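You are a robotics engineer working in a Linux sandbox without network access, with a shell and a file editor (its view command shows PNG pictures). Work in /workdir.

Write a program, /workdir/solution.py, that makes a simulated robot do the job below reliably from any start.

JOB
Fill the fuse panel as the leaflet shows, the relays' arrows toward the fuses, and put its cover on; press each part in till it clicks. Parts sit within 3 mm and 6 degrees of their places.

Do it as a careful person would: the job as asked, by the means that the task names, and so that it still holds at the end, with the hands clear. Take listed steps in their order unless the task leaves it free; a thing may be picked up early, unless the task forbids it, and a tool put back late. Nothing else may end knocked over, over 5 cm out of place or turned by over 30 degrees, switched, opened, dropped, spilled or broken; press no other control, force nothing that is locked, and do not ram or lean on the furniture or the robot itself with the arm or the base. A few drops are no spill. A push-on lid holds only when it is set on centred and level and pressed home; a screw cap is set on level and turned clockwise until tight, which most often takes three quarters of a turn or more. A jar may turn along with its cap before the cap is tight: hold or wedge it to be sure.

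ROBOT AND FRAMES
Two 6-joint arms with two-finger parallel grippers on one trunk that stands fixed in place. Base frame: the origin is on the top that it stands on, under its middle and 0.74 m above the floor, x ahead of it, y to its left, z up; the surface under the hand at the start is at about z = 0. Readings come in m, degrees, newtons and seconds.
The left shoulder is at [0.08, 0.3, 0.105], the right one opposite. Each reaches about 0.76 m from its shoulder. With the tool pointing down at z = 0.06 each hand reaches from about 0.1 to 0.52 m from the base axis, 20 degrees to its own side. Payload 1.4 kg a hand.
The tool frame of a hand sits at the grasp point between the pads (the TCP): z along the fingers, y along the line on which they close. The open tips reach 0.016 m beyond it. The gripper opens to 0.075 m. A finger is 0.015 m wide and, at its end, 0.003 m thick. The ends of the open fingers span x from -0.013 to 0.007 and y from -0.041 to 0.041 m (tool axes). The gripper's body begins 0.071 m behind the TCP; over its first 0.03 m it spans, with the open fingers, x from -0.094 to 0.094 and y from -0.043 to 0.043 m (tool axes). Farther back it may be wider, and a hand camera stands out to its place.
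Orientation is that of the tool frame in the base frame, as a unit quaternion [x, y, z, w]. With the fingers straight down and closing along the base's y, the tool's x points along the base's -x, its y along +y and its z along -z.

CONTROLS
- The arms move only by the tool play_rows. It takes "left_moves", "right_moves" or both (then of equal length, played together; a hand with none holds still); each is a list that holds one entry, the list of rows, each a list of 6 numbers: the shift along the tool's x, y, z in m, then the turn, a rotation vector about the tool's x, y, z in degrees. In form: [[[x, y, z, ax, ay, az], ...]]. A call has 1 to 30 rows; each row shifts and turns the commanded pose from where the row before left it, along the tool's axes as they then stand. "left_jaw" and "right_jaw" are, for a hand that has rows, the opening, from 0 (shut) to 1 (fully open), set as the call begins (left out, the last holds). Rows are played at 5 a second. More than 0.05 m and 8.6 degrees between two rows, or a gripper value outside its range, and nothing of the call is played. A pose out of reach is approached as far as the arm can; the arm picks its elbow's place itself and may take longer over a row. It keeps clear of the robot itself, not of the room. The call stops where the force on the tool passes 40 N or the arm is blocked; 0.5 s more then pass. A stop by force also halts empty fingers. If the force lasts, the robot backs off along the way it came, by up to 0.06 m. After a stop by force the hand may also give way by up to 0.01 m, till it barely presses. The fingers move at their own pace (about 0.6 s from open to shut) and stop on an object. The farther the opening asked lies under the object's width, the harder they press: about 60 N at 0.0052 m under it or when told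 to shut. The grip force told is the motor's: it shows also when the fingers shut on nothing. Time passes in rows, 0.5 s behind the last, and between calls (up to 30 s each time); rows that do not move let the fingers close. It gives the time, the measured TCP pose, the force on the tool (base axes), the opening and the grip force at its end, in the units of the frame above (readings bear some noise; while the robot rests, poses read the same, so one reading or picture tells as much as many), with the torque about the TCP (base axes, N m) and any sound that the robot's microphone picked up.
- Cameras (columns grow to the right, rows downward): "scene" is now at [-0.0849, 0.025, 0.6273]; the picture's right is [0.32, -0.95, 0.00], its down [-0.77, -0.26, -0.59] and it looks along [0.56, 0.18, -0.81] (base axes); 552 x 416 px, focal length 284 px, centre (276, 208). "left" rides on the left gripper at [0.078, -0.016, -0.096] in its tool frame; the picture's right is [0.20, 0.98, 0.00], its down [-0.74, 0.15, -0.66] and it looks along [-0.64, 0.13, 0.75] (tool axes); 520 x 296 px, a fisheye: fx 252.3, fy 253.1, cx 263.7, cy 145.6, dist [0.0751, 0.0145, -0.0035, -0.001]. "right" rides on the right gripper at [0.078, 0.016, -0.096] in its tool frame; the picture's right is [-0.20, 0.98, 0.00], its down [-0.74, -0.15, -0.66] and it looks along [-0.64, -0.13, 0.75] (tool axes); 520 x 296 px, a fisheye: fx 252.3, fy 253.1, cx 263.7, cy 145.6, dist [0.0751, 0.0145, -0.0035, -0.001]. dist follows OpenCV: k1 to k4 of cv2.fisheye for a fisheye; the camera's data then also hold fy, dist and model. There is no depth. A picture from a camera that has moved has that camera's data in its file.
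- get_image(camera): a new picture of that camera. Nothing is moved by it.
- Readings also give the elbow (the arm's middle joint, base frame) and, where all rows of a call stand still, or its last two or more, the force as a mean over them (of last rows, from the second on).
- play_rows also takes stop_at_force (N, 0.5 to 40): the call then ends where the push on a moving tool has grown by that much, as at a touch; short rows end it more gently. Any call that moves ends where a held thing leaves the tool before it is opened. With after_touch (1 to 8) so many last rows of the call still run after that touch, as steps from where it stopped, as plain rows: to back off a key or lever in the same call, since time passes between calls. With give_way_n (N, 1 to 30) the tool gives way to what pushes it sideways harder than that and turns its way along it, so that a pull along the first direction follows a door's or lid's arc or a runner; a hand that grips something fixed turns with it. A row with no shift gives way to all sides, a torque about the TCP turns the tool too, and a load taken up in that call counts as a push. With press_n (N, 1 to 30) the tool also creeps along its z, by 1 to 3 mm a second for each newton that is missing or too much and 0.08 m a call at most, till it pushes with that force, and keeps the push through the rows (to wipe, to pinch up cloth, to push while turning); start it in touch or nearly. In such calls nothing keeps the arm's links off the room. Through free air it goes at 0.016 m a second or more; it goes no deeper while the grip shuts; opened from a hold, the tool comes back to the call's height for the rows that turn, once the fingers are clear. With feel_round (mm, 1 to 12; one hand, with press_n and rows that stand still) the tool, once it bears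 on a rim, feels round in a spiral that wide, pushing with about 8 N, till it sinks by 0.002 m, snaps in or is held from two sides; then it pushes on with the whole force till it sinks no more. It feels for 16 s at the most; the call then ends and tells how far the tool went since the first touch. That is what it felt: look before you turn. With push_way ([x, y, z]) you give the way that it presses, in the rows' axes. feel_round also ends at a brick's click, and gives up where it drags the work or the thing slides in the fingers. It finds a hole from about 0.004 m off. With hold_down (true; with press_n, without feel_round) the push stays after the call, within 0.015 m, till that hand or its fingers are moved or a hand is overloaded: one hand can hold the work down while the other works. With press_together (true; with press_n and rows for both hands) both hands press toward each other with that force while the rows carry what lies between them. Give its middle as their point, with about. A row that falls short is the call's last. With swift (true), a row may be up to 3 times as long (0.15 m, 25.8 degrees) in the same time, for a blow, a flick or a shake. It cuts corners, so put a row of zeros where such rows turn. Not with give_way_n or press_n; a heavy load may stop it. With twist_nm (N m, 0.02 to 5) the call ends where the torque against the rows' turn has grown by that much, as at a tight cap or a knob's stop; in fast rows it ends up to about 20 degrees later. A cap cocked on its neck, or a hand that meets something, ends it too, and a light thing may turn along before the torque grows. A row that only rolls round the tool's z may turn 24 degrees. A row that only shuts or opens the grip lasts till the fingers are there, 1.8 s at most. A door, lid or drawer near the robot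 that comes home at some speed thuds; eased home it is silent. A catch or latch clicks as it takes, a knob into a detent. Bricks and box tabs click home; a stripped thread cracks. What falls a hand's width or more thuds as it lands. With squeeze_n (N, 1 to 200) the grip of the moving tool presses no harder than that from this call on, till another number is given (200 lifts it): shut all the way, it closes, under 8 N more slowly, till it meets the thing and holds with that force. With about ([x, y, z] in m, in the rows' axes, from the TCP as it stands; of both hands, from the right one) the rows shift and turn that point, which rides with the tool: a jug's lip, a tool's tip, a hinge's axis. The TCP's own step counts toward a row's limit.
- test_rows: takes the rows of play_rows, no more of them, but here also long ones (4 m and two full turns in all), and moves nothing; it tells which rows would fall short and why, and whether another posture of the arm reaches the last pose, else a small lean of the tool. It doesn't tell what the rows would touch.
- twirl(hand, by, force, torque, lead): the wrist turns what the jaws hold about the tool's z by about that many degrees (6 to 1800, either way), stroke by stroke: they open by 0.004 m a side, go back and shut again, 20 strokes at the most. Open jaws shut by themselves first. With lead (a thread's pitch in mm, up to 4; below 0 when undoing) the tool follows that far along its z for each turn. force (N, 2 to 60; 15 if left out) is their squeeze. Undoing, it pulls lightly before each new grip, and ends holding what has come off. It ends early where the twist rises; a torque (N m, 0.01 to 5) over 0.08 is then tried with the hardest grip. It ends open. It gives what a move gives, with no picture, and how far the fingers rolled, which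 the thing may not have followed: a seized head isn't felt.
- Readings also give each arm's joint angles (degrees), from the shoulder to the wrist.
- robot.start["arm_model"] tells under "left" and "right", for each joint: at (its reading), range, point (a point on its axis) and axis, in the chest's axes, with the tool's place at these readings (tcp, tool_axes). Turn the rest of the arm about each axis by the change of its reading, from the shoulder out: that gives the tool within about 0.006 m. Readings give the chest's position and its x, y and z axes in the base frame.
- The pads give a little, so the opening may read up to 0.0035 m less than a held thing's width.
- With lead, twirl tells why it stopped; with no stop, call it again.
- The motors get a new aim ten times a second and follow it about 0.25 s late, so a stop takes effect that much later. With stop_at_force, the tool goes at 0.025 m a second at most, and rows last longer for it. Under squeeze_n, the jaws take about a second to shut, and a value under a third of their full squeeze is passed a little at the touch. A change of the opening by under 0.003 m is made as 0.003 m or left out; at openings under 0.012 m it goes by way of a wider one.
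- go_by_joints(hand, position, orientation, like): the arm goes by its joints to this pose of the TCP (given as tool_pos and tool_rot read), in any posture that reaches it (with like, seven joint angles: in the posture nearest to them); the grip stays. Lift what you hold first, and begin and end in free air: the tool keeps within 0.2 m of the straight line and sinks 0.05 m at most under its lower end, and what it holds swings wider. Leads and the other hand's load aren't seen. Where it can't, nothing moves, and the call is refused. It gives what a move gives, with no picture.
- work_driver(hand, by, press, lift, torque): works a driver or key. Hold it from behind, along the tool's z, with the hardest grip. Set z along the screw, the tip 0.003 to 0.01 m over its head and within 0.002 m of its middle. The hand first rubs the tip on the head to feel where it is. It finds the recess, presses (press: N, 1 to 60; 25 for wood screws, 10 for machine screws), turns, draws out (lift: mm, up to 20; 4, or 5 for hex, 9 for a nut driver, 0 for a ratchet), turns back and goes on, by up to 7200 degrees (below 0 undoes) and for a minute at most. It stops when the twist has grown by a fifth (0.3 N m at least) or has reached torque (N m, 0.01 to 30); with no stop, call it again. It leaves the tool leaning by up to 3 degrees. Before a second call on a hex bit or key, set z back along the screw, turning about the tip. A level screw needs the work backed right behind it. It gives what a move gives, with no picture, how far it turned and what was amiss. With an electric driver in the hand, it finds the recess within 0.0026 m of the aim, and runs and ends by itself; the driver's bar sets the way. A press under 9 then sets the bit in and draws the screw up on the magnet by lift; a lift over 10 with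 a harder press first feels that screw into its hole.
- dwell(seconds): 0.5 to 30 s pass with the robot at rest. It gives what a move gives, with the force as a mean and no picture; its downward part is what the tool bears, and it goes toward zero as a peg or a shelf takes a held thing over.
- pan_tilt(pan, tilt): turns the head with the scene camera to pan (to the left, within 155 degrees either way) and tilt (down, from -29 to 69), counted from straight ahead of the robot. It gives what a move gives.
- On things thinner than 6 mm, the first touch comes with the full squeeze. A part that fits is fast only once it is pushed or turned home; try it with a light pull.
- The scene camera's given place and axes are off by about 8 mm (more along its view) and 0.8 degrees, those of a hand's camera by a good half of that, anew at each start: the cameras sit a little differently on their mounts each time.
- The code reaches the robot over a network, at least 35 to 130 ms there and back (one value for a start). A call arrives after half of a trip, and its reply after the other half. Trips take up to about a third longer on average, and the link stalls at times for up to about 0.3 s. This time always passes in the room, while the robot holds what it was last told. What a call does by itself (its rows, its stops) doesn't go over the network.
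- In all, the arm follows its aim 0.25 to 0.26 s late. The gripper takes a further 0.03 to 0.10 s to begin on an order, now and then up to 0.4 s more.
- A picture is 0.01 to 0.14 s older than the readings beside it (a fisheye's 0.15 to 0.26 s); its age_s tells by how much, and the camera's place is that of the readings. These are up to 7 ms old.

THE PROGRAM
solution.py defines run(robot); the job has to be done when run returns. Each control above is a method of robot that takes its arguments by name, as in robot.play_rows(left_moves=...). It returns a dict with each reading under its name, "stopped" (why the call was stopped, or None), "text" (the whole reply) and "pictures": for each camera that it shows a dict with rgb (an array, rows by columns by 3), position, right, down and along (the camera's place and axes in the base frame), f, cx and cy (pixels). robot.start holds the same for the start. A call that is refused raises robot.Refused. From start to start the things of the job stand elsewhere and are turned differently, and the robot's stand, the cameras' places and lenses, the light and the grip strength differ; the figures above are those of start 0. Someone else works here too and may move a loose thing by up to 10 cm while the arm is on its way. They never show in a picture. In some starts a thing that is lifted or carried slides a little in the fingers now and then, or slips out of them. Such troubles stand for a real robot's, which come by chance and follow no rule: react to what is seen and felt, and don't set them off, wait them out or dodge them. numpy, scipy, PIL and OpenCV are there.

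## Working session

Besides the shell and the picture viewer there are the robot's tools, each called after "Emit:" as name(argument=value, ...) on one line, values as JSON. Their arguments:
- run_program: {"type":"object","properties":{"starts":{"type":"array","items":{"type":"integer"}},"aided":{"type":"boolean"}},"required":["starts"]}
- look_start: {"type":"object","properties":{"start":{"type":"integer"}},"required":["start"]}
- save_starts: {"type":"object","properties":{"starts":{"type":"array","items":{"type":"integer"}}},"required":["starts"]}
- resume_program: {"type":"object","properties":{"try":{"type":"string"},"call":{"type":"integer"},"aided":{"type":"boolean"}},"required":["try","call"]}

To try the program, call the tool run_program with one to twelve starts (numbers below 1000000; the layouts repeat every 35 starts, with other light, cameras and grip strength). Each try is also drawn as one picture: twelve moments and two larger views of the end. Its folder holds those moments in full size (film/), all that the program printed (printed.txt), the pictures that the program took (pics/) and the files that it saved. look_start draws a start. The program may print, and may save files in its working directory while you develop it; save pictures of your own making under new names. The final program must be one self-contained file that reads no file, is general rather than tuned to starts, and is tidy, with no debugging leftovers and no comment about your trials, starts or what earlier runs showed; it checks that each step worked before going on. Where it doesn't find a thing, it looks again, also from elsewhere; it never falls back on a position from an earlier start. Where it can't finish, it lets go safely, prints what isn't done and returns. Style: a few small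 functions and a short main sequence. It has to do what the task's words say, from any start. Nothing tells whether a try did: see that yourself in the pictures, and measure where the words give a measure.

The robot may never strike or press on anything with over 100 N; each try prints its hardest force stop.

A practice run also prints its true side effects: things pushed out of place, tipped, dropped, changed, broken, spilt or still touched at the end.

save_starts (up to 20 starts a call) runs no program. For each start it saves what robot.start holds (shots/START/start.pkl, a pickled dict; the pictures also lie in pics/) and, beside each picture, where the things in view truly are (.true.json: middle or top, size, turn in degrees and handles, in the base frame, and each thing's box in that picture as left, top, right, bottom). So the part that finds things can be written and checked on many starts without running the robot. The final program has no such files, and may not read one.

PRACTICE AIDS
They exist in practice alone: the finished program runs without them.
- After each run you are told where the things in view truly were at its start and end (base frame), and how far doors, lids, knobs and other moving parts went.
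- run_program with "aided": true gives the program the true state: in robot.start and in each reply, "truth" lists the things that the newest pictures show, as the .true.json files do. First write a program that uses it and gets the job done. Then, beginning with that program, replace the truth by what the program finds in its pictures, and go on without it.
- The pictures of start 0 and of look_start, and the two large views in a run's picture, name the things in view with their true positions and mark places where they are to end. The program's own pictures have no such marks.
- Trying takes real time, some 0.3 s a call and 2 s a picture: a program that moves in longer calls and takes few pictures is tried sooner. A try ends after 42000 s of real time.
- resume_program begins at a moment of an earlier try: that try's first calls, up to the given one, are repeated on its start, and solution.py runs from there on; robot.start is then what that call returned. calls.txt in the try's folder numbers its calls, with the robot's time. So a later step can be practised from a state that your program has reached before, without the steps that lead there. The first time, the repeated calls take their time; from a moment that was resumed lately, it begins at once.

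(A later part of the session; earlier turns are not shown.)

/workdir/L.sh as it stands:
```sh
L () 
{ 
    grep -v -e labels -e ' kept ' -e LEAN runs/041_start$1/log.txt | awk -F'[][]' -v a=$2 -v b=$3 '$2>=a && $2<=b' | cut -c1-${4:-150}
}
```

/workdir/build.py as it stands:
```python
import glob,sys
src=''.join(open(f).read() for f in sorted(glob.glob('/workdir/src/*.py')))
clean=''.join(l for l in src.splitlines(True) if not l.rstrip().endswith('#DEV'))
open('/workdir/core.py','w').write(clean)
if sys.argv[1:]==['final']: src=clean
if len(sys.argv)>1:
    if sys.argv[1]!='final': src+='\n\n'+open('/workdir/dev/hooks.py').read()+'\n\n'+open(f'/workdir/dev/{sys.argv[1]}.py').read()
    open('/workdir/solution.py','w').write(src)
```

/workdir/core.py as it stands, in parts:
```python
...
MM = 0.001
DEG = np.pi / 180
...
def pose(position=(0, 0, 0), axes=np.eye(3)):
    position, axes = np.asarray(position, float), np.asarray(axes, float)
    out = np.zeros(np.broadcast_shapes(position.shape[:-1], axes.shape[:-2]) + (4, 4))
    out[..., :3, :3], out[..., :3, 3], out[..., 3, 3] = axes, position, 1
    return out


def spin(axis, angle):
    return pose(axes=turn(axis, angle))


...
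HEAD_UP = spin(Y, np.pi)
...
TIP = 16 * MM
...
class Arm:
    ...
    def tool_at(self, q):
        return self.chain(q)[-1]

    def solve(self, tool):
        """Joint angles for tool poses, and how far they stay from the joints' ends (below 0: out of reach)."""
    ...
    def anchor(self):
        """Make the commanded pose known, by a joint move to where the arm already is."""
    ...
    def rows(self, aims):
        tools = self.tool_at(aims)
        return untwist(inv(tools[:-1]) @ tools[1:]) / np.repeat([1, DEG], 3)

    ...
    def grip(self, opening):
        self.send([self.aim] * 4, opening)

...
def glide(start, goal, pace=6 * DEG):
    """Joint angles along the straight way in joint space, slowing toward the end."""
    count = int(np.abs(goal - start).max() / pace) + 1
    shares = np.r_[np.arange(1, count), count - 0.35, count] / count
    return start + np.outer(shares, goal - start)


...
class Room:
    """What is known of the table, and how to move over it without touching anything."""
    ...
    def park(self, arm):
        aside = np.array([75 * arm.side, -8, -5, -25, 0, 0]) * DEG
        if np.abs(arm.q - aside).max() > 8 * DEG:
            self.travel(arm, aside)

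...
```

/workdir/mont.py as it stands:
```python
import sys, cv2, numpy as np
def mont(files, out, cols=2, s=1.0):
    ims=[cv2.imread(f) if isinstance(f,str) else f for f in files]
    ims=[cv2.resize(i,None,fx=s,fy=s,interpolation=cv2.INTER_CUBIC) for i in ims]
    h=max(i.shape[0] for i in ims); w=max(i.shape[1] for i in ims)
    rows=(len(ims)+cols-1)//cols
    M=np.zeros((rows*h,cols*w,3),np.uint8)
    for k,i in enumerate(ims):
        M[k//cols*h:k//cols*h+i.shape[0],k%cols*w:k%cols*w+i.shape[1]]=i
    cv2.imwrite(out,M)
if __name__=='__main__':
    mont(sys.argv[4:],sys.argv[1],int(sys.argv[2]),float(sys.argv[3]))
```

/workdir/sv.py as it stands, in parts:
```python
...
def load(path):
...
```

```bash
cd /workdir && . ./L.sh; L 62 190 760 170 | grep -v -e 'load ' -e gauge -e ' rub ' -e 'print' -e snap -e pressed -e ' home' | sed 's/out of reach, approached as far as the arm can://' | head -75; python3 - <<'E'
from sv import *
for s,c in ((66,None),):
    D=pickle.load(open(f'runs/041_start{s}/data.pk','rb'))
E
grep -n "^\[27[0-9]\]\|^\[44[0-9]\]" runs/041_start66/log.txt | cut -c1-130
```

```text
[197] found cover red red orange orange yellow yellow yellow green green green blue blue white white white grey white
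[213] inspected None 360.9
[213] TROUBLE a part is not where it was 360.9
[226] inspected None 402.4
[226] TROUBLE a part is not where it was 402.4
[228] refused
[233] inspected grey [-42.6 -258.0 13.8] [-1.0 0.0 0.0] 0.84 419.4
[235] refused
[241] pre grey right 2 tilt 14 open 45.0 q 0.87 cost 8.83
[247] TEXT play_rows  right hand  row 3 (row 3: the arm would meet the robot's body; short by 0.004 m and 0.0 degrees)
[247] TROUBLE the right arm fell short 448.0
[253] inspected grey [221.0 -346.6 13.8] [0.0 1.0 0.0] 0.9 457.5
[259] pre grey right 0 tilt 0 open 43.7 q 0.87 cost 0.03
[265] down [-2.0 1.2 -1.4]
[276] offered [3.4 -2.0 -2.0 1.4 -0.2 -0.3] 1.14 lean 0 [286.0 14.4 93.0]
[286] insert left 3 axis 1
[307] === seated 1 cpu 115
[319] inspected white [282.9 -487.0 15.3] [0.0 1.0 0.0] 0.87 571.9
[324] pre white right 0 tilt 0 open 43.7 q 0.68 cost 0.03
[330] down [-1.0 0.6 -1.2]
[342] offered [2.8 -1.3 0.2 1.5 -0.4 -0.5] 1.14 lean 10 [212.6 -55.8 103.7]
[353] insert left 4 axis 1
[375] === seated 2 cpu 131
[391] inspected white [408.7 -68.3 22.0] [-1.0 -0.0 0.3] 0.65 697.6
[396] pre white right 1 tilt 33 open 34.7 q 0.38 cost 4.08
[396] TROUBLE the white part is not where it was 716.1
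[408] inspected white [408.8 -68.9 27.3] [0.1 -1.0 -0.2] 0.68 736.7
[413] pre white right 0 tilt 33 open 43.7 q 0.58 cost 1.36
[419] down [1.5 0.3 7.2]
[419] TROUBLE the right hand met something on its way to the white part 776.2
[432] inspected white [108.9 -127.4 13.3] [-1.0 0.0 0.0] 0.82 797.8
[437] pre white right 1 tilt 15 open 43.7 q 0.7 cost 0.3
[440] down [-0.1 -1.5 -1.3]
[448] refused
[456] offered [0.4 2.5 -2.4 -0.2 1.1 -0.1] 1.15 lean 10 [297.6 99.8 126.7]
[468] offered [-3.5 -0.9 -1.2 0.9 -0.0 1.0] 0.88 lean 10 [287.6 -125.4 103.8]
[481] insert left 1 axis 1
[501] === seated 3 cpu 234
[518] inspected grey [-44.0 -261.6 15.4] [-1.0 0.0 0.0] 0.83 985.2
[525] pre grey right 2 tilt 13 open 45.0 q 0.82 cost 8.83
[529] TEXT play_rows  right hand  row 3 (row 3: the arm would meet the robot's body; short by 0.004 m and 0.0 degrees)
[529] TROUBLE the right arm fell short 1021.9
[544] inspected grey [-44.4 -261.4 15.1] [0.0 -1.0 -0.0] 0.82 1054.9
[551] pre grey right 2 tilt 13 open 45.0 q 0.83 cost 8.8
[554] TEXT play_rows  right hand  row 1 (row 1: the arm would meet the robot's body; short by 0.004 m and 2.0 degrees)
[554] TROUBLE the right arm fell short 1090.8
[568] inspected white [429.2 -66.3 12.8] [-0.1 -1.0 0.1] 0.67 1117.5
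[573] pre grey right 0 tilt 34 open 43.7 q 0.82 cost 1.5
[579] down [2.8 -5.2 8.9]
[579] TROUBLE the right hand met something on its way to the grey part 1139.6
[594] inspected white [424.2 -68.1 16.3] [-0.2 1.0 -0.0] 0.72 1168.9
[603] pre grey left 0 tilt 16 open 43.7 q 0.4 cost 2.07
[603] TROUBLE the grey part is not where it was 1203.7
[619] inspected white [417.5 -66.3 32.3] [-0.5 -0.9 -0.1] 0.72 1237.9
[624] pre grey right 0 tilt 43 open 43.7 q 0.46 cost 4.03
[624] TROUBLE the grey part is not where it was 1258.5
[640] inspected grey [-46.1 -263.0 19.4] [0.9 0.3 -0.1] 0.79 1313.8
[640] TROUBLE no hand can get at the grey part 1313.8
[653] inspected grey [-44.4 -262.0 14.1] [-0.0 -1.0 -0.0] 0.91 1373.6
[658] pre grey right 2 tilt 12 open 45.0 q 0.9 cost 8.87
[662] TEXT play_rows  right hand  row 1 (row 1: the arm would meet the robot's body; short by 0.007 m and 1.0 degrees)
[662] TROUBLE the right arm fell short 1389.0
[676] inspected grey [-44.8 -261.2 14.9] [0.1 -1.0 -0.0] 0.84 1411.0
[681] pre grey right 2 tilt 13 open 45.0 q 0.86 cost 9.8
[682] TEXT play_rows  right hand  row 1 (row 1: the arm would meet the robot's body; short by 0.007 m and 1.0 degrees)
[682] TROUBLE the right arm fell short 1424.7
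[697] inspected white [427.6 -67.2 17.6] [-0.1 1.0 -0.1] 0.7 1461.8
[702] pre grey right 0 tilt 41 open 43.7 q 0.48 cost 3.08
[702] TROUBLE the grey part is not where it was 1477.8
[714] inspected None 1498.6
[714] TROUBLE a part is not where it was 1498.6
[714] TROUBLE there is no view of a part 1498.6
[726] inspected grey [-44.0 -260.7 13.3] [0.0 1.0 0.0] 0.81 1554.5
[731] pre grey right 2 tilt 14 open 45.0 q 0.5 cost 8.83
[735] TEXT play_rows  right hand  row 2 (row 2: the arm would meet the robot's body; short by 0.004 m and 1.0 degrees)
19:[271] TEXT play_rows row 24 (left hand): the force on the tool passed its limit at 40 N (the readings are from after the stop)
20:[271] TROUBLE the left arm was stopped: stopped in row 24 (left hand): the force on the tool passed its limit at 40 N (the read
21:[279] laid [174.3 135.7 17.0]
63:[440] labels [0 1 2 3 4] rms 0.1 [0.4 1.9 0.9 -0.1 -0.0 0.1]
64:[446] TEXT play_rows row 15 (left hand): the force on the tool passed its limit at 40 N (the readings are from after the stop)
65:[446] TROUBLE the left arm was stopped: stopped in row 15 (left hand): the force on the tool passed its limit at 40 N (the read
```

View /workdir/runs/041_start62/film.png

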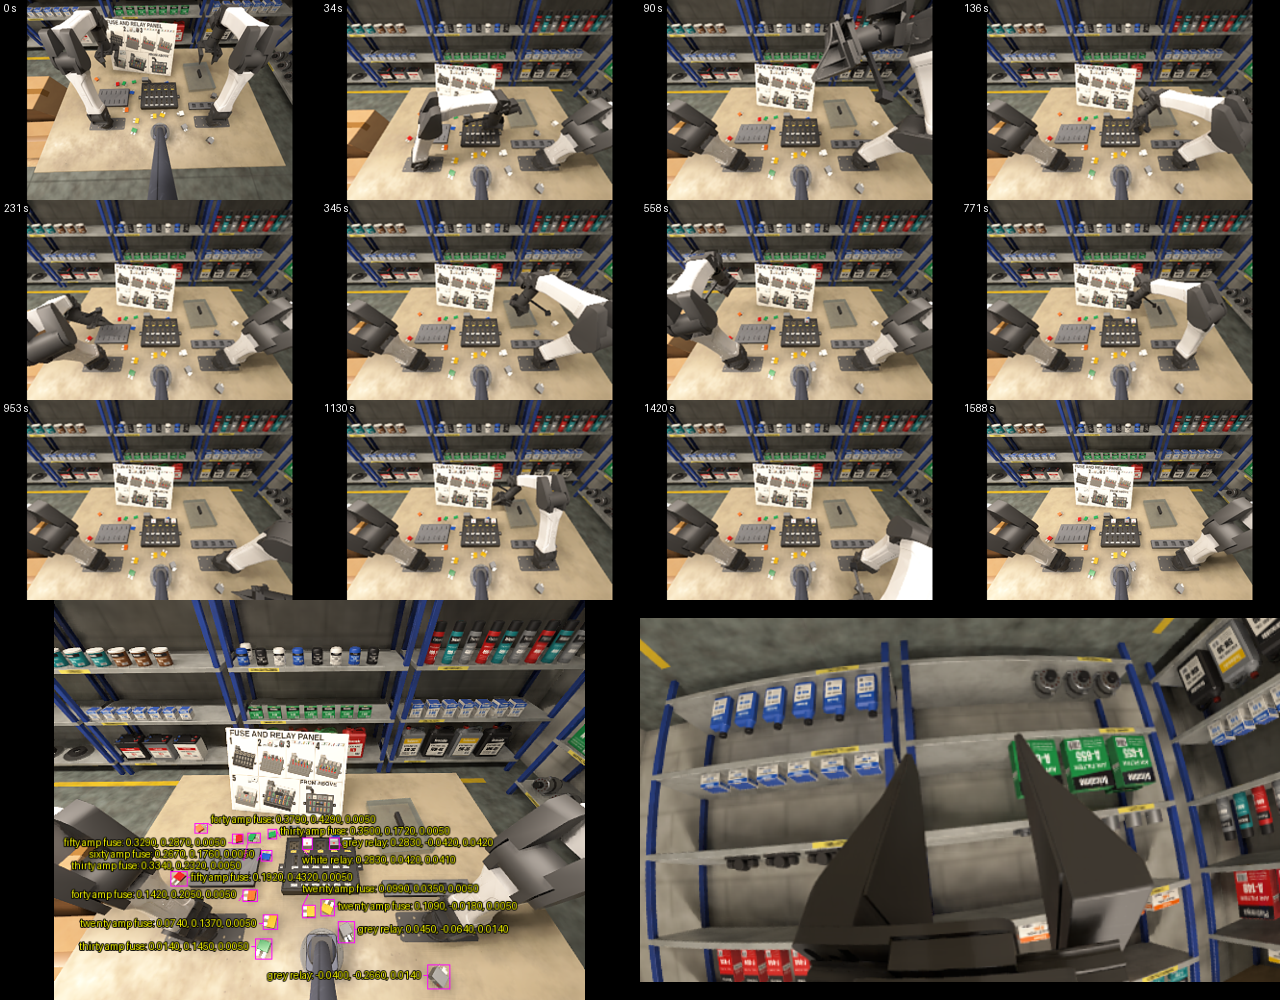

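```bash
cd /workdir && python3 - <<'E'
from sv import *
D=pickle.load(open('runs/041_start66/data.pk','rb'))
room=load('runs/041_start66/k.state'); L=room.arms[0]; off=np.arctan2(60,245)/DEG
for i,(n,read,aim,F,Tq) in enumerate(D):
    if n=='left' and read[2]/DEG+90-off<45 and L.tool_at(read)[2,3]<0.1 and i<400: print(i,read/DEG,'bend',round(read[2]/DEG+90-off),np.array(F))
E
cat > dev/d2.py <<'E'
def run(robot):
    import re
    room = Room(robot); arm = room.arms[1]; out = []
    room.park(room.arms[0])
    def probe(tools, jaw, tag):
        q, spare = arm.solve(tools)
        ok = np.cumprod(spare > -1 * DEG) > 0
        if ok.sum() < 3: return
        q = q[ok]; path = np.r_[glide(arm.read, q[0], 40 * DEG)[:-1], q][:30]; n0 = len(glide(arm.read, q[0], 40 * DEG)) - 1
        try: t = robot.test_rows(right_moves=[arm.rows(np.r_[[arm.sent], path]).tolist()], **({} if jaw is None else dict(right_jaw=jaw)))['text']
        except robot.Refused as r: t = 'REFUSED ' + str(r)
        out.append((tag, jaw, arm.opening, path, n0, t))
    for opening in (0, 0.045):
        arm.anchor(); arm.grip(opening); arm.anchor()
        for az in (0, 45, 150):
            for tilt in (0, 15, 30):
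                for yaw in range(-180, 180, 30):
                    r = np.arange(190, 60, -6) * MM
                    tools = pose(arm.base) @ spin(Z, az * DEG) @ pose(np.c_[r, 0 * r, 0 * r + 0.003]) @ spin(Y, tilt * DEG) @ spin(Z, yaw * DEG) @ HEAD_UP @ pose(-TIP * Z)
                    probe(tools, None, ('base', az, tilt, yaw))
                    if az == 0 and tilt == 0 and opening == 0: probe(tools, 0.6, ('base', az, tilt, yaw))
        for az in (0, -45, -90):
            for yaw in range(-180, 180, 30):
                r = np.arange(170, 40, -6) * MM
                tools = pose([-0.03, 0, 0]) @ spin(Z, az * DEG) @ pose(np.c_[r, 0 * r, 0 * r + 0.003]) @ spin(Z, yaw * DEG) @ HEAD_UP @ pose(-TIP * Z)
                probe(tools, None, ('pole', az, 0, yaw))
    _pk.dump(out, open('probe.pk', 'wb'))
E
python3 build.py d2
```

```text
9 [-77.1  51.7 -47.4 -14.9  27.2 -46.6] bend 29 [-0.4  4.7 -0.7]
74 [-58.9  48.6 -46.  -19.2  25.2  53.9] bend 30 [ 4.5 -8.7  1.3]
75 [-58.7  46.6 -41.9 -22.4  25.1  54. ] bend 34 [ 3.4 -6.7  7. ]
76 [-56.6  50.7 -51.1 -17.9  24.1  52. ] bend 25 [-4.6  8.  -3.3]
77 [-57.4  50.2 -47.5 -20.1  25.   52.1] bend 29 [ 4.9 -7.9  1.8]
78 [-57.5  50.  -48.5 -20.6  25.   52.4] bend 28 [ 0.2  1.4 -2.6]
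79 [-57.6  49.5 -48.7 -20.1  25.1  52.4] bend 28 [ 4.7 -7.3  1.2]
80 [-57.4  49.2 -47.3 -19.7  25.1  52. ] bend 29 [ 5.3 -8.9  2.2]
81 [-57.3  49.4 -47.9 -19.7  25.   51.9] bend 28 [-5.5  9.  -3.5]
82 [-57.3  49.3 -45.  -22.8  24.7  52.1] bend 31 [ 3.7 -5.4  3. ]
152 [-53.1  43.8 -38.5 -17.6  16.8  50.1] bend 38 [ 5.6 -8.4  2. ]
153 [-53.   42.  -35.  -20.8  16.6  50.1] bend 41 [ 4.3 -4.3  7.6]
154 [-51.   44.3 -40.2 -18.2  16.3  48.5] bend 36 [-5.7  7.2 -2.8]
155 [-51.6  45.4 -41.7 -17.8  16.5  48.6] bend 35 [-4.8  7.2 -3.6]
156 [-51.6  45.3 -41.6 -18.4  16.4  48.6] bend 35 [ 1.5 -1.5  0.3]
157 [-51.7  45.4 -41.1 -18.4  16.5  48.7] bend 35 [ 3.9 -4.8  3.4]
158 [-51.7  45.5 -40.6 -18.3  16.5  48.8] bend 36 [ 7.7 -7.1  1.2]
159 [-51.8  45.5 -42.1 -17.3  16.5  49. ] bend 34 [ 0.9 -0.6 -2.1]
160 [-52.1  44.4 -37.5 -21.8  16.6  49.1] bend 39 [-2.2  2.8 -1.4]
227 [-59.1  48.3 -45.6 -19.8  25.6  53.9] bend 31 [ 4.  -7.7  3.1]
228 [-58.7  46.6 -42.1 -22.4  25.2  54. ] bend 34 [ 3.4 -6.5  6.8]
229 [-56.7  50.9 -51.6 -17.7  24.6  52.1] bend 25 [-6.5  9.8 -3. ]
230 [-57.4  50.3 -48.  -19.8  25.   52.4] bend 28 [ 5.3 -7.9  2.1]
231 [-57.4  50.1 -47.6 -20.3  25.1  52.5] bend 29 [ 4.5 -9.   2.7]
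232 [-57.4  49.1 -46.2 -21.4  25.3  52.5] bend 30 [ 3.5 -5.9  1.5]
233 [-57.5  49.3 -46.4 -21.   25.5  52.5] bend 30 [-1.6  4.2 -1.8]
234 [-57.5  49.3 -47.5 -20.3  25.4  52.4] bend 29 [-2.9  7.4 -3.7]
235 [-57.1  48.4 -42.2 -24.9  24.8  52.1] bend 34 [-2.7  3.6  1.8]
236 [-57.1  47.7 -40.3 -26.4  24.8  52.2] bend 36 [-0.8 -1.7 12.4]
237 [-57.2  48.7 -40.9 -25.7  24.6  52.1] bend 35 [-4.4  5.7 15.3]
238 [-57.1  46.9 -38.6 -27.9  25.2  52.2] bend 38 [ 1.7 -4.3  0.8]
239 [-57.1  46.9 -38.3 -28.2  25.1  52.2] bend 38 [-0.4 -1.4  0.8]
265 [-53.2  43.5 -38.4 -18.   17.1  50.2] bend 38 [ 5.6 -7.4  2.3]
266 [-53.4  41.6 -34.5 -21.5  17.2  50.5] bend 42 [ 2.5 -2.3  5.9]
267 [-51.6  44.4 -40.6 -18.1  16.8  49.1] bend 36 [-6.7  7.4 -3.4]
268 [-51.9  44.6 -40.4 -18.5  16.8  48.8] bend 36 [-0.6  0.   2.3]
269 [-51.9  44.8 -40.1 -18.9  16.9  48.6] bend 36 [-0.6  0.7  1.3]
270 [-51.9  44.5 -39.  -19.4  17.1  48.6] bend 37 [ 2.8 -2.7  1.4]
271 [-52.   44.7 -39.4 -19.   17.2  48.6] bend 37 [ 0.6 -0.4 -2.7]
272 [-52.   44.4 -39.6 -19.   17.1  48.5] bend 37 [ 2.4 -3.7 -1.1]
273 [-51.6  43.9 -35.7 -22.7  16.3  48.8] bend 41 [ 4.3 -6.3  8.7]
274 [-52.2  42.8 -33.  -24.9  17.2  48.6] bend 43 [-3.1  3.8  9.3]
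275 [-51.9  44.2 -34.3 -23.8  16.5  49.3] bend 42 [-0.7  0.4 17.1]
276 [-51.7  43.1 -33.1 -24.9  17.   49.1] bend 43 [ 4.4 -7.9  4.1]
277 [-51.8  43.1 -33.2 -24.9  17.   49.2] bend 43 [-0.4 -0.8  0.4]
284 [-88.   40.8 -31.6 -17.1  15.8  58.7] bend 45 [ 0.9 -0.2  1.8]
285 [-86.5  42.1 -31.4 -18.7  15.7  58.3] bend 45 [-0.4  8.  -1.5]
286 [-86.6  42.3 -32.3 -18.4  15.7  58.1] bend 44 [ 0.   8.2 -2.5]
287 [-86.4  42.2 -31.6 -18.4  15.5  58.2] bend 45 [-0.2 -1.   2. ]
288 [-86.6  42.3 -31.7 -18.3  15.7  58.4] bend 45 [ 0.9  6.9 -1.5]
289 [-86.7  42.5 -32.8 -17.8  15.7  58.6] bend 43 [ 0.4  9.4 -2.5]
316 [-74.2  50.6 -45.2 -18.7  -7.8 -38.4] bend 31 [-2.9 11.  -2.5]
317 [-75.2  51.8 -41.7 -23.7  -7.1 -37.3] bend 34 [-0.1  1.   2. ]
318 [-74.8  53.3 -43.  -23.   -7.3 -37.1] bend 33 [-3.3  9.9 -1.1]
319 [-74.7  53.1 -42.8 -23.4  -7.4 -37.2] bend 33 [ 0.3 -3.9  0.1]
320 [-74.7  53.1 -42.8 -23.4  -7.5 -37.3] bend 33 [-0.2  0.8 -2.3]
321 [-74.6  53.2 -43.1 -23.2  -7.8 -37.7] bend 33 [-0.2  0.3 -0.8]
322 [-75.   53.4 -41.3 -26.   -7.3 -37.1] bend 35 [1.  0.6 2.1]
323 [-75.   53.4 -41.3 -26.2  -7.4 -37. ] bend 35 [0.8 0.8 1.7]
324 [-74.2  53.5 -49.9 -17.9  -7.6 -37.5] bend 26 [-2.8  7.3 -1.9]
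```

Emit:
run_program(starts=[0])

```text
start 0: the program ran to its end; ended at 26 s after 232 calls; force stops 0; side effects: none; picture: runs/042_start0/film.png
truly, at the start (base frame, m): fifty amp fuse middle [0.217, 0.349, 0.005], turned 175.0 degrees; thirty amp fuse middle [0.268, 0.346, 0.005], turned -58.0 degrees; twenty amp fuse middle [0.194, 0.212, 0.005], turned -99.0 degrees; sixty amp fuse middle [0.43, 0.64, 0.005], turned 133.0 degrees; forty amp fuse middle [0.245, 0.654, 0.005], turned 28.0 degrees; twenty amp fuse middle [0.442, 0.117, 0.005], turned -100.0 degrees; sixty amp fuse middle [0.452, 0.383, 0.005], turned -52.0 degrees; fifty amp fuse middle [0.467, 0.503, 0.005], turned -77.0 degrees; twenty amp fuse middle [0.116, 0.158, 0.005], turned 129.0 degrees; forty amp fuse middle [0.437, 0.57, 0.005], turned 137.0 degrees; thirty amp fuse middle [0.197, 0.551, 0.005], turned -142.0 degrees; grey relay middle [0.311, -0.251, 0.014], turned 2.0 degrees; white relay middle [0.115, 0.023, 0.014], turned -19.0 degrees; grey relay middle [0.149, -0.188, 0.014], turned -74.0 degrees; grey relay middle [0.118, -0.072, 0.014], turned -173.0 degrees; white relay middle [0.182, 0.122, 0.014], turned 82.0 degrees
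truly, at the end (base frame, m): fifty amp fuse middle [0.217, 0.349, 0.005], turned 175.0 degrees; thirty amp fuse middle [0.268, 0.346, 0.005], turned -58.0 degrees; twenty amp fuse middle [0.194, 0.212, 0.005], turned -99.0 degrees; sixty amp fuse middle [0.43, 0.64, 0.005], turned 133.0 degrees; thirty amp fuse middle [0.175, 0.409, 0.005], turned 122.0 degrees; twenty amp fuse middle [0.442, 0.117, 0.005], turned -100.0 degrees; sixty amp fuse middle [0.452, 0.383, 0.005], turned -52.0 degrees; fifty amp fuse middle [0.467, 0.503, 0.005], turned -77.0 degrees; twenty amp fuse middle [0.116, 0.158, 0.005], turned 129.0 degrees; forty amp fuse middle [0.437, 0.57, 0.005], turned 137.0 degrees; grey relay middle [0.311, -0.251, 0.014], turned 2.0 degrees; white relay middle [0.115, 0.023, 0.014], turned -19.0 degrees; grey relay middle [0.149, -0.188, 0.014], turned -74.0 degrees; grey relay middle [0.118, -0.072, 0.014], turned -173.0 degrees; white relay middle [0.182, 0.122, 0.014], turned 82.0 degrees; clear cover middle [0.576, -0.069, 0.028], turned 15.0 degrees
```

```bash
cd /workdir && python3 - <<'E'
import pickle,re
O=pickle.load(open('runs/042_start0/probe.pk','rb')); print(len(O))
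for o in O[4:8]+O[-3:-1]: print(o[0],o[1],round(o[2],3),o[4],o[5][:420].replace('\n',' | '))
E
```

```text
221
('base', 0, 0, -60) None 0.0 2 right hand would fall short: row 18, 19, 20, 21, 22, 23, 24 (row 18: the arm would meet the robot's body; short by 0.004 m and 0.0 degrees; no clear posture reaches the last pose from here; it does with the tool turned by [8.0, 29.0, 0.0] degrees about the base axes)
('base', 0, 0, -60) 0.6 0.0 2 right hand would fall short: row 18, 19, 20, 21, 22, 23, 24 (row 18: the arm would meet the robot's body; short by 0.004 m and 0.0 degrees; no clear posture reaches the last pose from here; it does with the tool turned by [8.0, 29.0, 0.0] degrees about the base axes)
('base', 0, 0, -30) None 0.0 2 right hand would fall short: row 18, 19, 20, 21, 22, 23, 24 (row 18: the arm would meet the robot's body; short by 0.006 m and 0.0 degrees; no clear posture reaches the last pose from here; it does with the tool turned by [-8.0, 29.0, 0.0] degrees about the base axes)
('base', 0, 0, -30) 0.6 0.0 2 right hand would fall short: row 18, 19, 20, 21, 22, 23, 24 (row 18: the arm would meet the robot's body; short by 0.006 m and 0.0 degrees; no clear posture reaches the last pose from here; it does with the tool turned by [-8.0, 29.0, 0.0] degrees about the base axes)
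('pole', -90, 0, 90) None 0.044 3 right hand would fall short: row 4, 5, 16, 17, 18, 19, 20, 21, 22, 23, 24, 25 (row 4: the arm would meet the robot's body; short by 0.011 m and 0.0 degrees; no clear posture reaches the last pose from here)
('pole', -90, 0, 120) None 0.044 3 right hand would fall short: row 12, 13, 14, 15, 16, 17, 18, 19, 20, 21, 22, 23, 24, 25 (row 12: the arm would meet the robot's body; short by 0.008 m and 0.0 degrees; no clear posture reaches the last pose from here)
```

```bash
cd /workdir && wc -l src/*.py && cat build.py && cat src/10_geom.py src/20_cam.py
```

```text
  126 src/10_geom.py
   62 src/20_cam.py
  107 src/30_panel.py
  207 src/35_parts.py
  264 src/40_arm.py
  244 src/50_room.py
  222 src/60_survey.py
  166 src/70_holds.py
  324 src/80_job.py
  114 src/85_cover.py
   87 src/90_main.py
 1923 total
import glob,sys
src=''.join(open(f).read() for f in sorted(glob.glob('/workdir/src/*.py')))
clean=''.join(l for l in src.splitlines(True) if not l.rstrip().endswith('#DEV'))
open('/workdir/core.py','w').write(clean)
if sys.argv[1:]==['final']: src=clean
if len(sys.argv)>1:
    if sys.argv[1]!='final': src+='\n\n'+open('/workdir/dev/hooks.py').read()+'\n\n'+open(f'/workdir/dev/{sys.argv[1]}.py').read()
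    open('/workdir/solution.py','w').write(src)
"""Fill the fuse panel as the leaflet shows and put its cover on."""
import contextlib
import itertools
import re
from dataclasses import dataclass

import cv2
import numpy as np
from scipy.spatial.transform import Rotation

MM = 0.001
DEG = np.pi / 180
X, Y, Z = np.eye(3)
STEP_UNITS = np.repeat([MM, DEG], 3)


class Trouble(Exception):
    """A step did not work out; the message says which."""


class OutOfReach(Trouble):
    """An arm cannot take a posture."""


class Stopped(Trouble):
    """The robot has stopped a move."""


# ---------------------------------------------------------------- poses and boxes

def turn(axis, angle):
    """Rotation matrices about a fixed unit axis."""
    k = np.cross(np.eye(3), axis)
    angle = np.asarray(angle, float)[..., None, None]
    return np.eye(3) + np.sin(angle) * k + (1 - np.cos(angle)) * (k @ k)


def pose(position=(0, 0, 0), axes=np.eye(3)):
    position, axes = np.asarray(position, float), np.asarray(axes, float)
    out = np.zeros(np.broadcast_shapes(position.shape[:-1], axes.shape[:-2]) + (4, 4))
    out[..., :3, :3], out[..., :3, 3], out[..., 3, 3] = axes, position, 1
    return out


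def spin(axis, angle):
    return pose(axes=turn(axis, angle))


def twist(step):
    """The pose of a shift and a rotation vector, given as six numbers."""
    step = np.asarray(step, float)
    axes = Rotation.from_rotvec(step[..., 3:].reshape(-1, 3)).as_matrix()
    return pose(step[..., :3], axes.reshape(step.shape[:-1] + (3, 3)))


def untwist(frame):
    turns = Rotation.from_matrix(frame[..., :3, :3].reshape(-1, 3, 3)).as_rotvec()
    return np.concatenate([frame[..., :3, 3], turns.reshape(frame.shape[:-2] + (3,))], -1)


def inv(frame):
    axes = np.swapaxes(frame[..., :3, :3], -1, -2)
    return pose(-(axes @ frame[..., :3, 3:])[..., 0], axes)


def place(frame, points):
    """Points (n, 3) given in one or many frames, as seen from outside."""
    return np.asarray(points, float) @ np.swapaxes(frame[..., :3, :3], -1, -2) + frame[..., None, :3, 3]


def norm(vectors):
    return np.linalg.norm(vectors, axis=-1)


def unit(vectors):
    vectors = np.asarray(vectors, float)
    return vectors / (norm(vectors)[..., None] + 1e-12)


def wrap(angle):
    return (angle + np.pi) % (2 * np.pi) - np.pi


def heading(vector):
    return np.arctan2(vector[..., 1], vector[..., 0])


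def angle_between(first, second):
    return np.arccos(np.clip(((first[:3, :3] * second[:3, :3]).sum() - 1) / 2, -1, 1))


def grid(*ranges):
    return np.stack(np.meshgrid(*ranges, indexing='ij'), -1).reshape(-1, len(ranges)).astype(float)


@dataclass
class Box:
    frame: np.ndarray
    half: np.ndarray

    @staticmethod
    def spanning(xs, ys, zs):
        """The box between these limits, given in millimetres."""
        limits = np.array([xs, ys, zs], float) * MM
        return Box(pose(limits.mean(1)), np.ptp(limits, axis=1) / 2)

    def at(self, frame):
        return Box(frame @ self.frame, self.half)

    def corners(self):
        return place(self.frame, grid(*[(-1, 1)] * 3) * self.half)

    def distance(self, points):
        out = np.abs((points - self.frame[:3, 3]) @ self.frame[:3, :3]) - self.half
        return norm(np.maximum(out, 0)) + np.minimum(out.max(-1), 0)


def fit(residuals, guess, steps, rounds=6):
    """Gauss-Newton; residuals maps many parameter vectors at once to rows of errors."""
    guess = np.array(guess, float)
    for _ in range(rounds):
        errors = residuals(guess + np.r_[[np.zeros(len(guess))], np.diag(steps)])
        weight = (1 + (errors[0] / 2) ** 2) ** -0.5
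        slopes = (errors[1:] - errors[0]).T * weight[:, None]
        guess -= np.linalg.lstsq(slopes, errors[0] * weight, rcond=None)[0] * steps
    return guess


# ---------------------------------------------------------------- pictures

class View:
    """A picture together with the best known pose of its camera."""

    def __init__(self, picture, frame=None):
        self.rgb = np.asarray(picture['rgb'], np.uint8)
        self.focal = np.array([picture['f'], picture.get('fy', picture['f'])])
        self.centre = np.array([picture['cx'], picture['cy']])
        self.dist = picture.get('dist')
        if frame is None:
            axes = np.array([picture['right'], picture['down'], picture['along']]).T
            frame = pose(picture['position'], Rotation.from_matrix(axes).as_matrix())
        self.frame = frame

    def stretch(self, angle):
        return 1 + angle ** 2 * np.polyval(self.dist[::-1], angle ** 2)

    def project(self, local):
        if self.dist is None:
            return local[..., :2] / np.maximum(local[..., 2:], 1e-3) * self.focal + self.centre
        radius = norm(local[..., :2])[..., None] + 1e-12
        angle = np.minimum(np.arctan2(radius, local[..., 2:]), 1.5)
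        return local[..., :2] / radius * angle * self.stretch(angle) * self.focal + self.centre

    def pixels(self, points):
        return self.project((points - self.frame[:3, 3]) @ self.frame[:3, :3])

    def rays(self, pixels):
        flat = (np.asarray(pixels, float) - self.centre) / self.focal
        depth = np.ones(flat.shape[:-1] + (1,))
        if self.dist is not None:
            angle = bent = norm(flat)[..., None] + 1e-12
            for _ in range(10):
                angle = bent / self.stretch(angle)
            flat, depth = flat / bent * np.sin(angle), np.cos(angle)
        return unit(np.concatenate([flat, depth], -1)) @ self.frame[:3, :3].T

    def on_level(self, pixels, height):
        rays = self.rays(pixels)
        return self.frame[:3, 3] + rays * (height - self.frame[2, 3]) / np.minimum(rays[..., 2:], -1e-3)

    def shows(self, pixels, margin=0):
        return ((pixels >= margin) & (pixels <= np.array(self.rgb.shape[1::-1]) - 1 - margin)).all(-1)

    def flatten(self, image, frame, half, step):
        """The plane z = 0 of a frame as a map: rows run along its x, columns along its y."""
        xs, ys = (np.arange(-round(h / step), round(h / step) + 1) * step for h in half)
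        spots = self.pixels(place(frame, grid(xs, ys, [0]))).reshape(len(xs), len(ys), 2)
        return cv2.remap(np.float32(image), spots.astype(np.float32), None, cv2.INTER_CUBIC)


def peak(scores):
    """The best score of a match and its offset from the middle, in fractions of cells."""
    cell = np.array(np.unravel_index(scores.argmax(), scores.shape))
    if (cell == 0).any() or (cell == np.array(scores.shape) - 1).any():
        return 0, np.zeros(2)
    i, j = cell
    fine = [(a - c) / (2 * (a - 2 * b + c) - 1e-9) for a, b, c in (scores[i - 1:i + 2, j], scores[i, j - 1:j + 2])]
    return scores[i, j], cell + fine - (np.array(scores.shape) - 1) / 2
```

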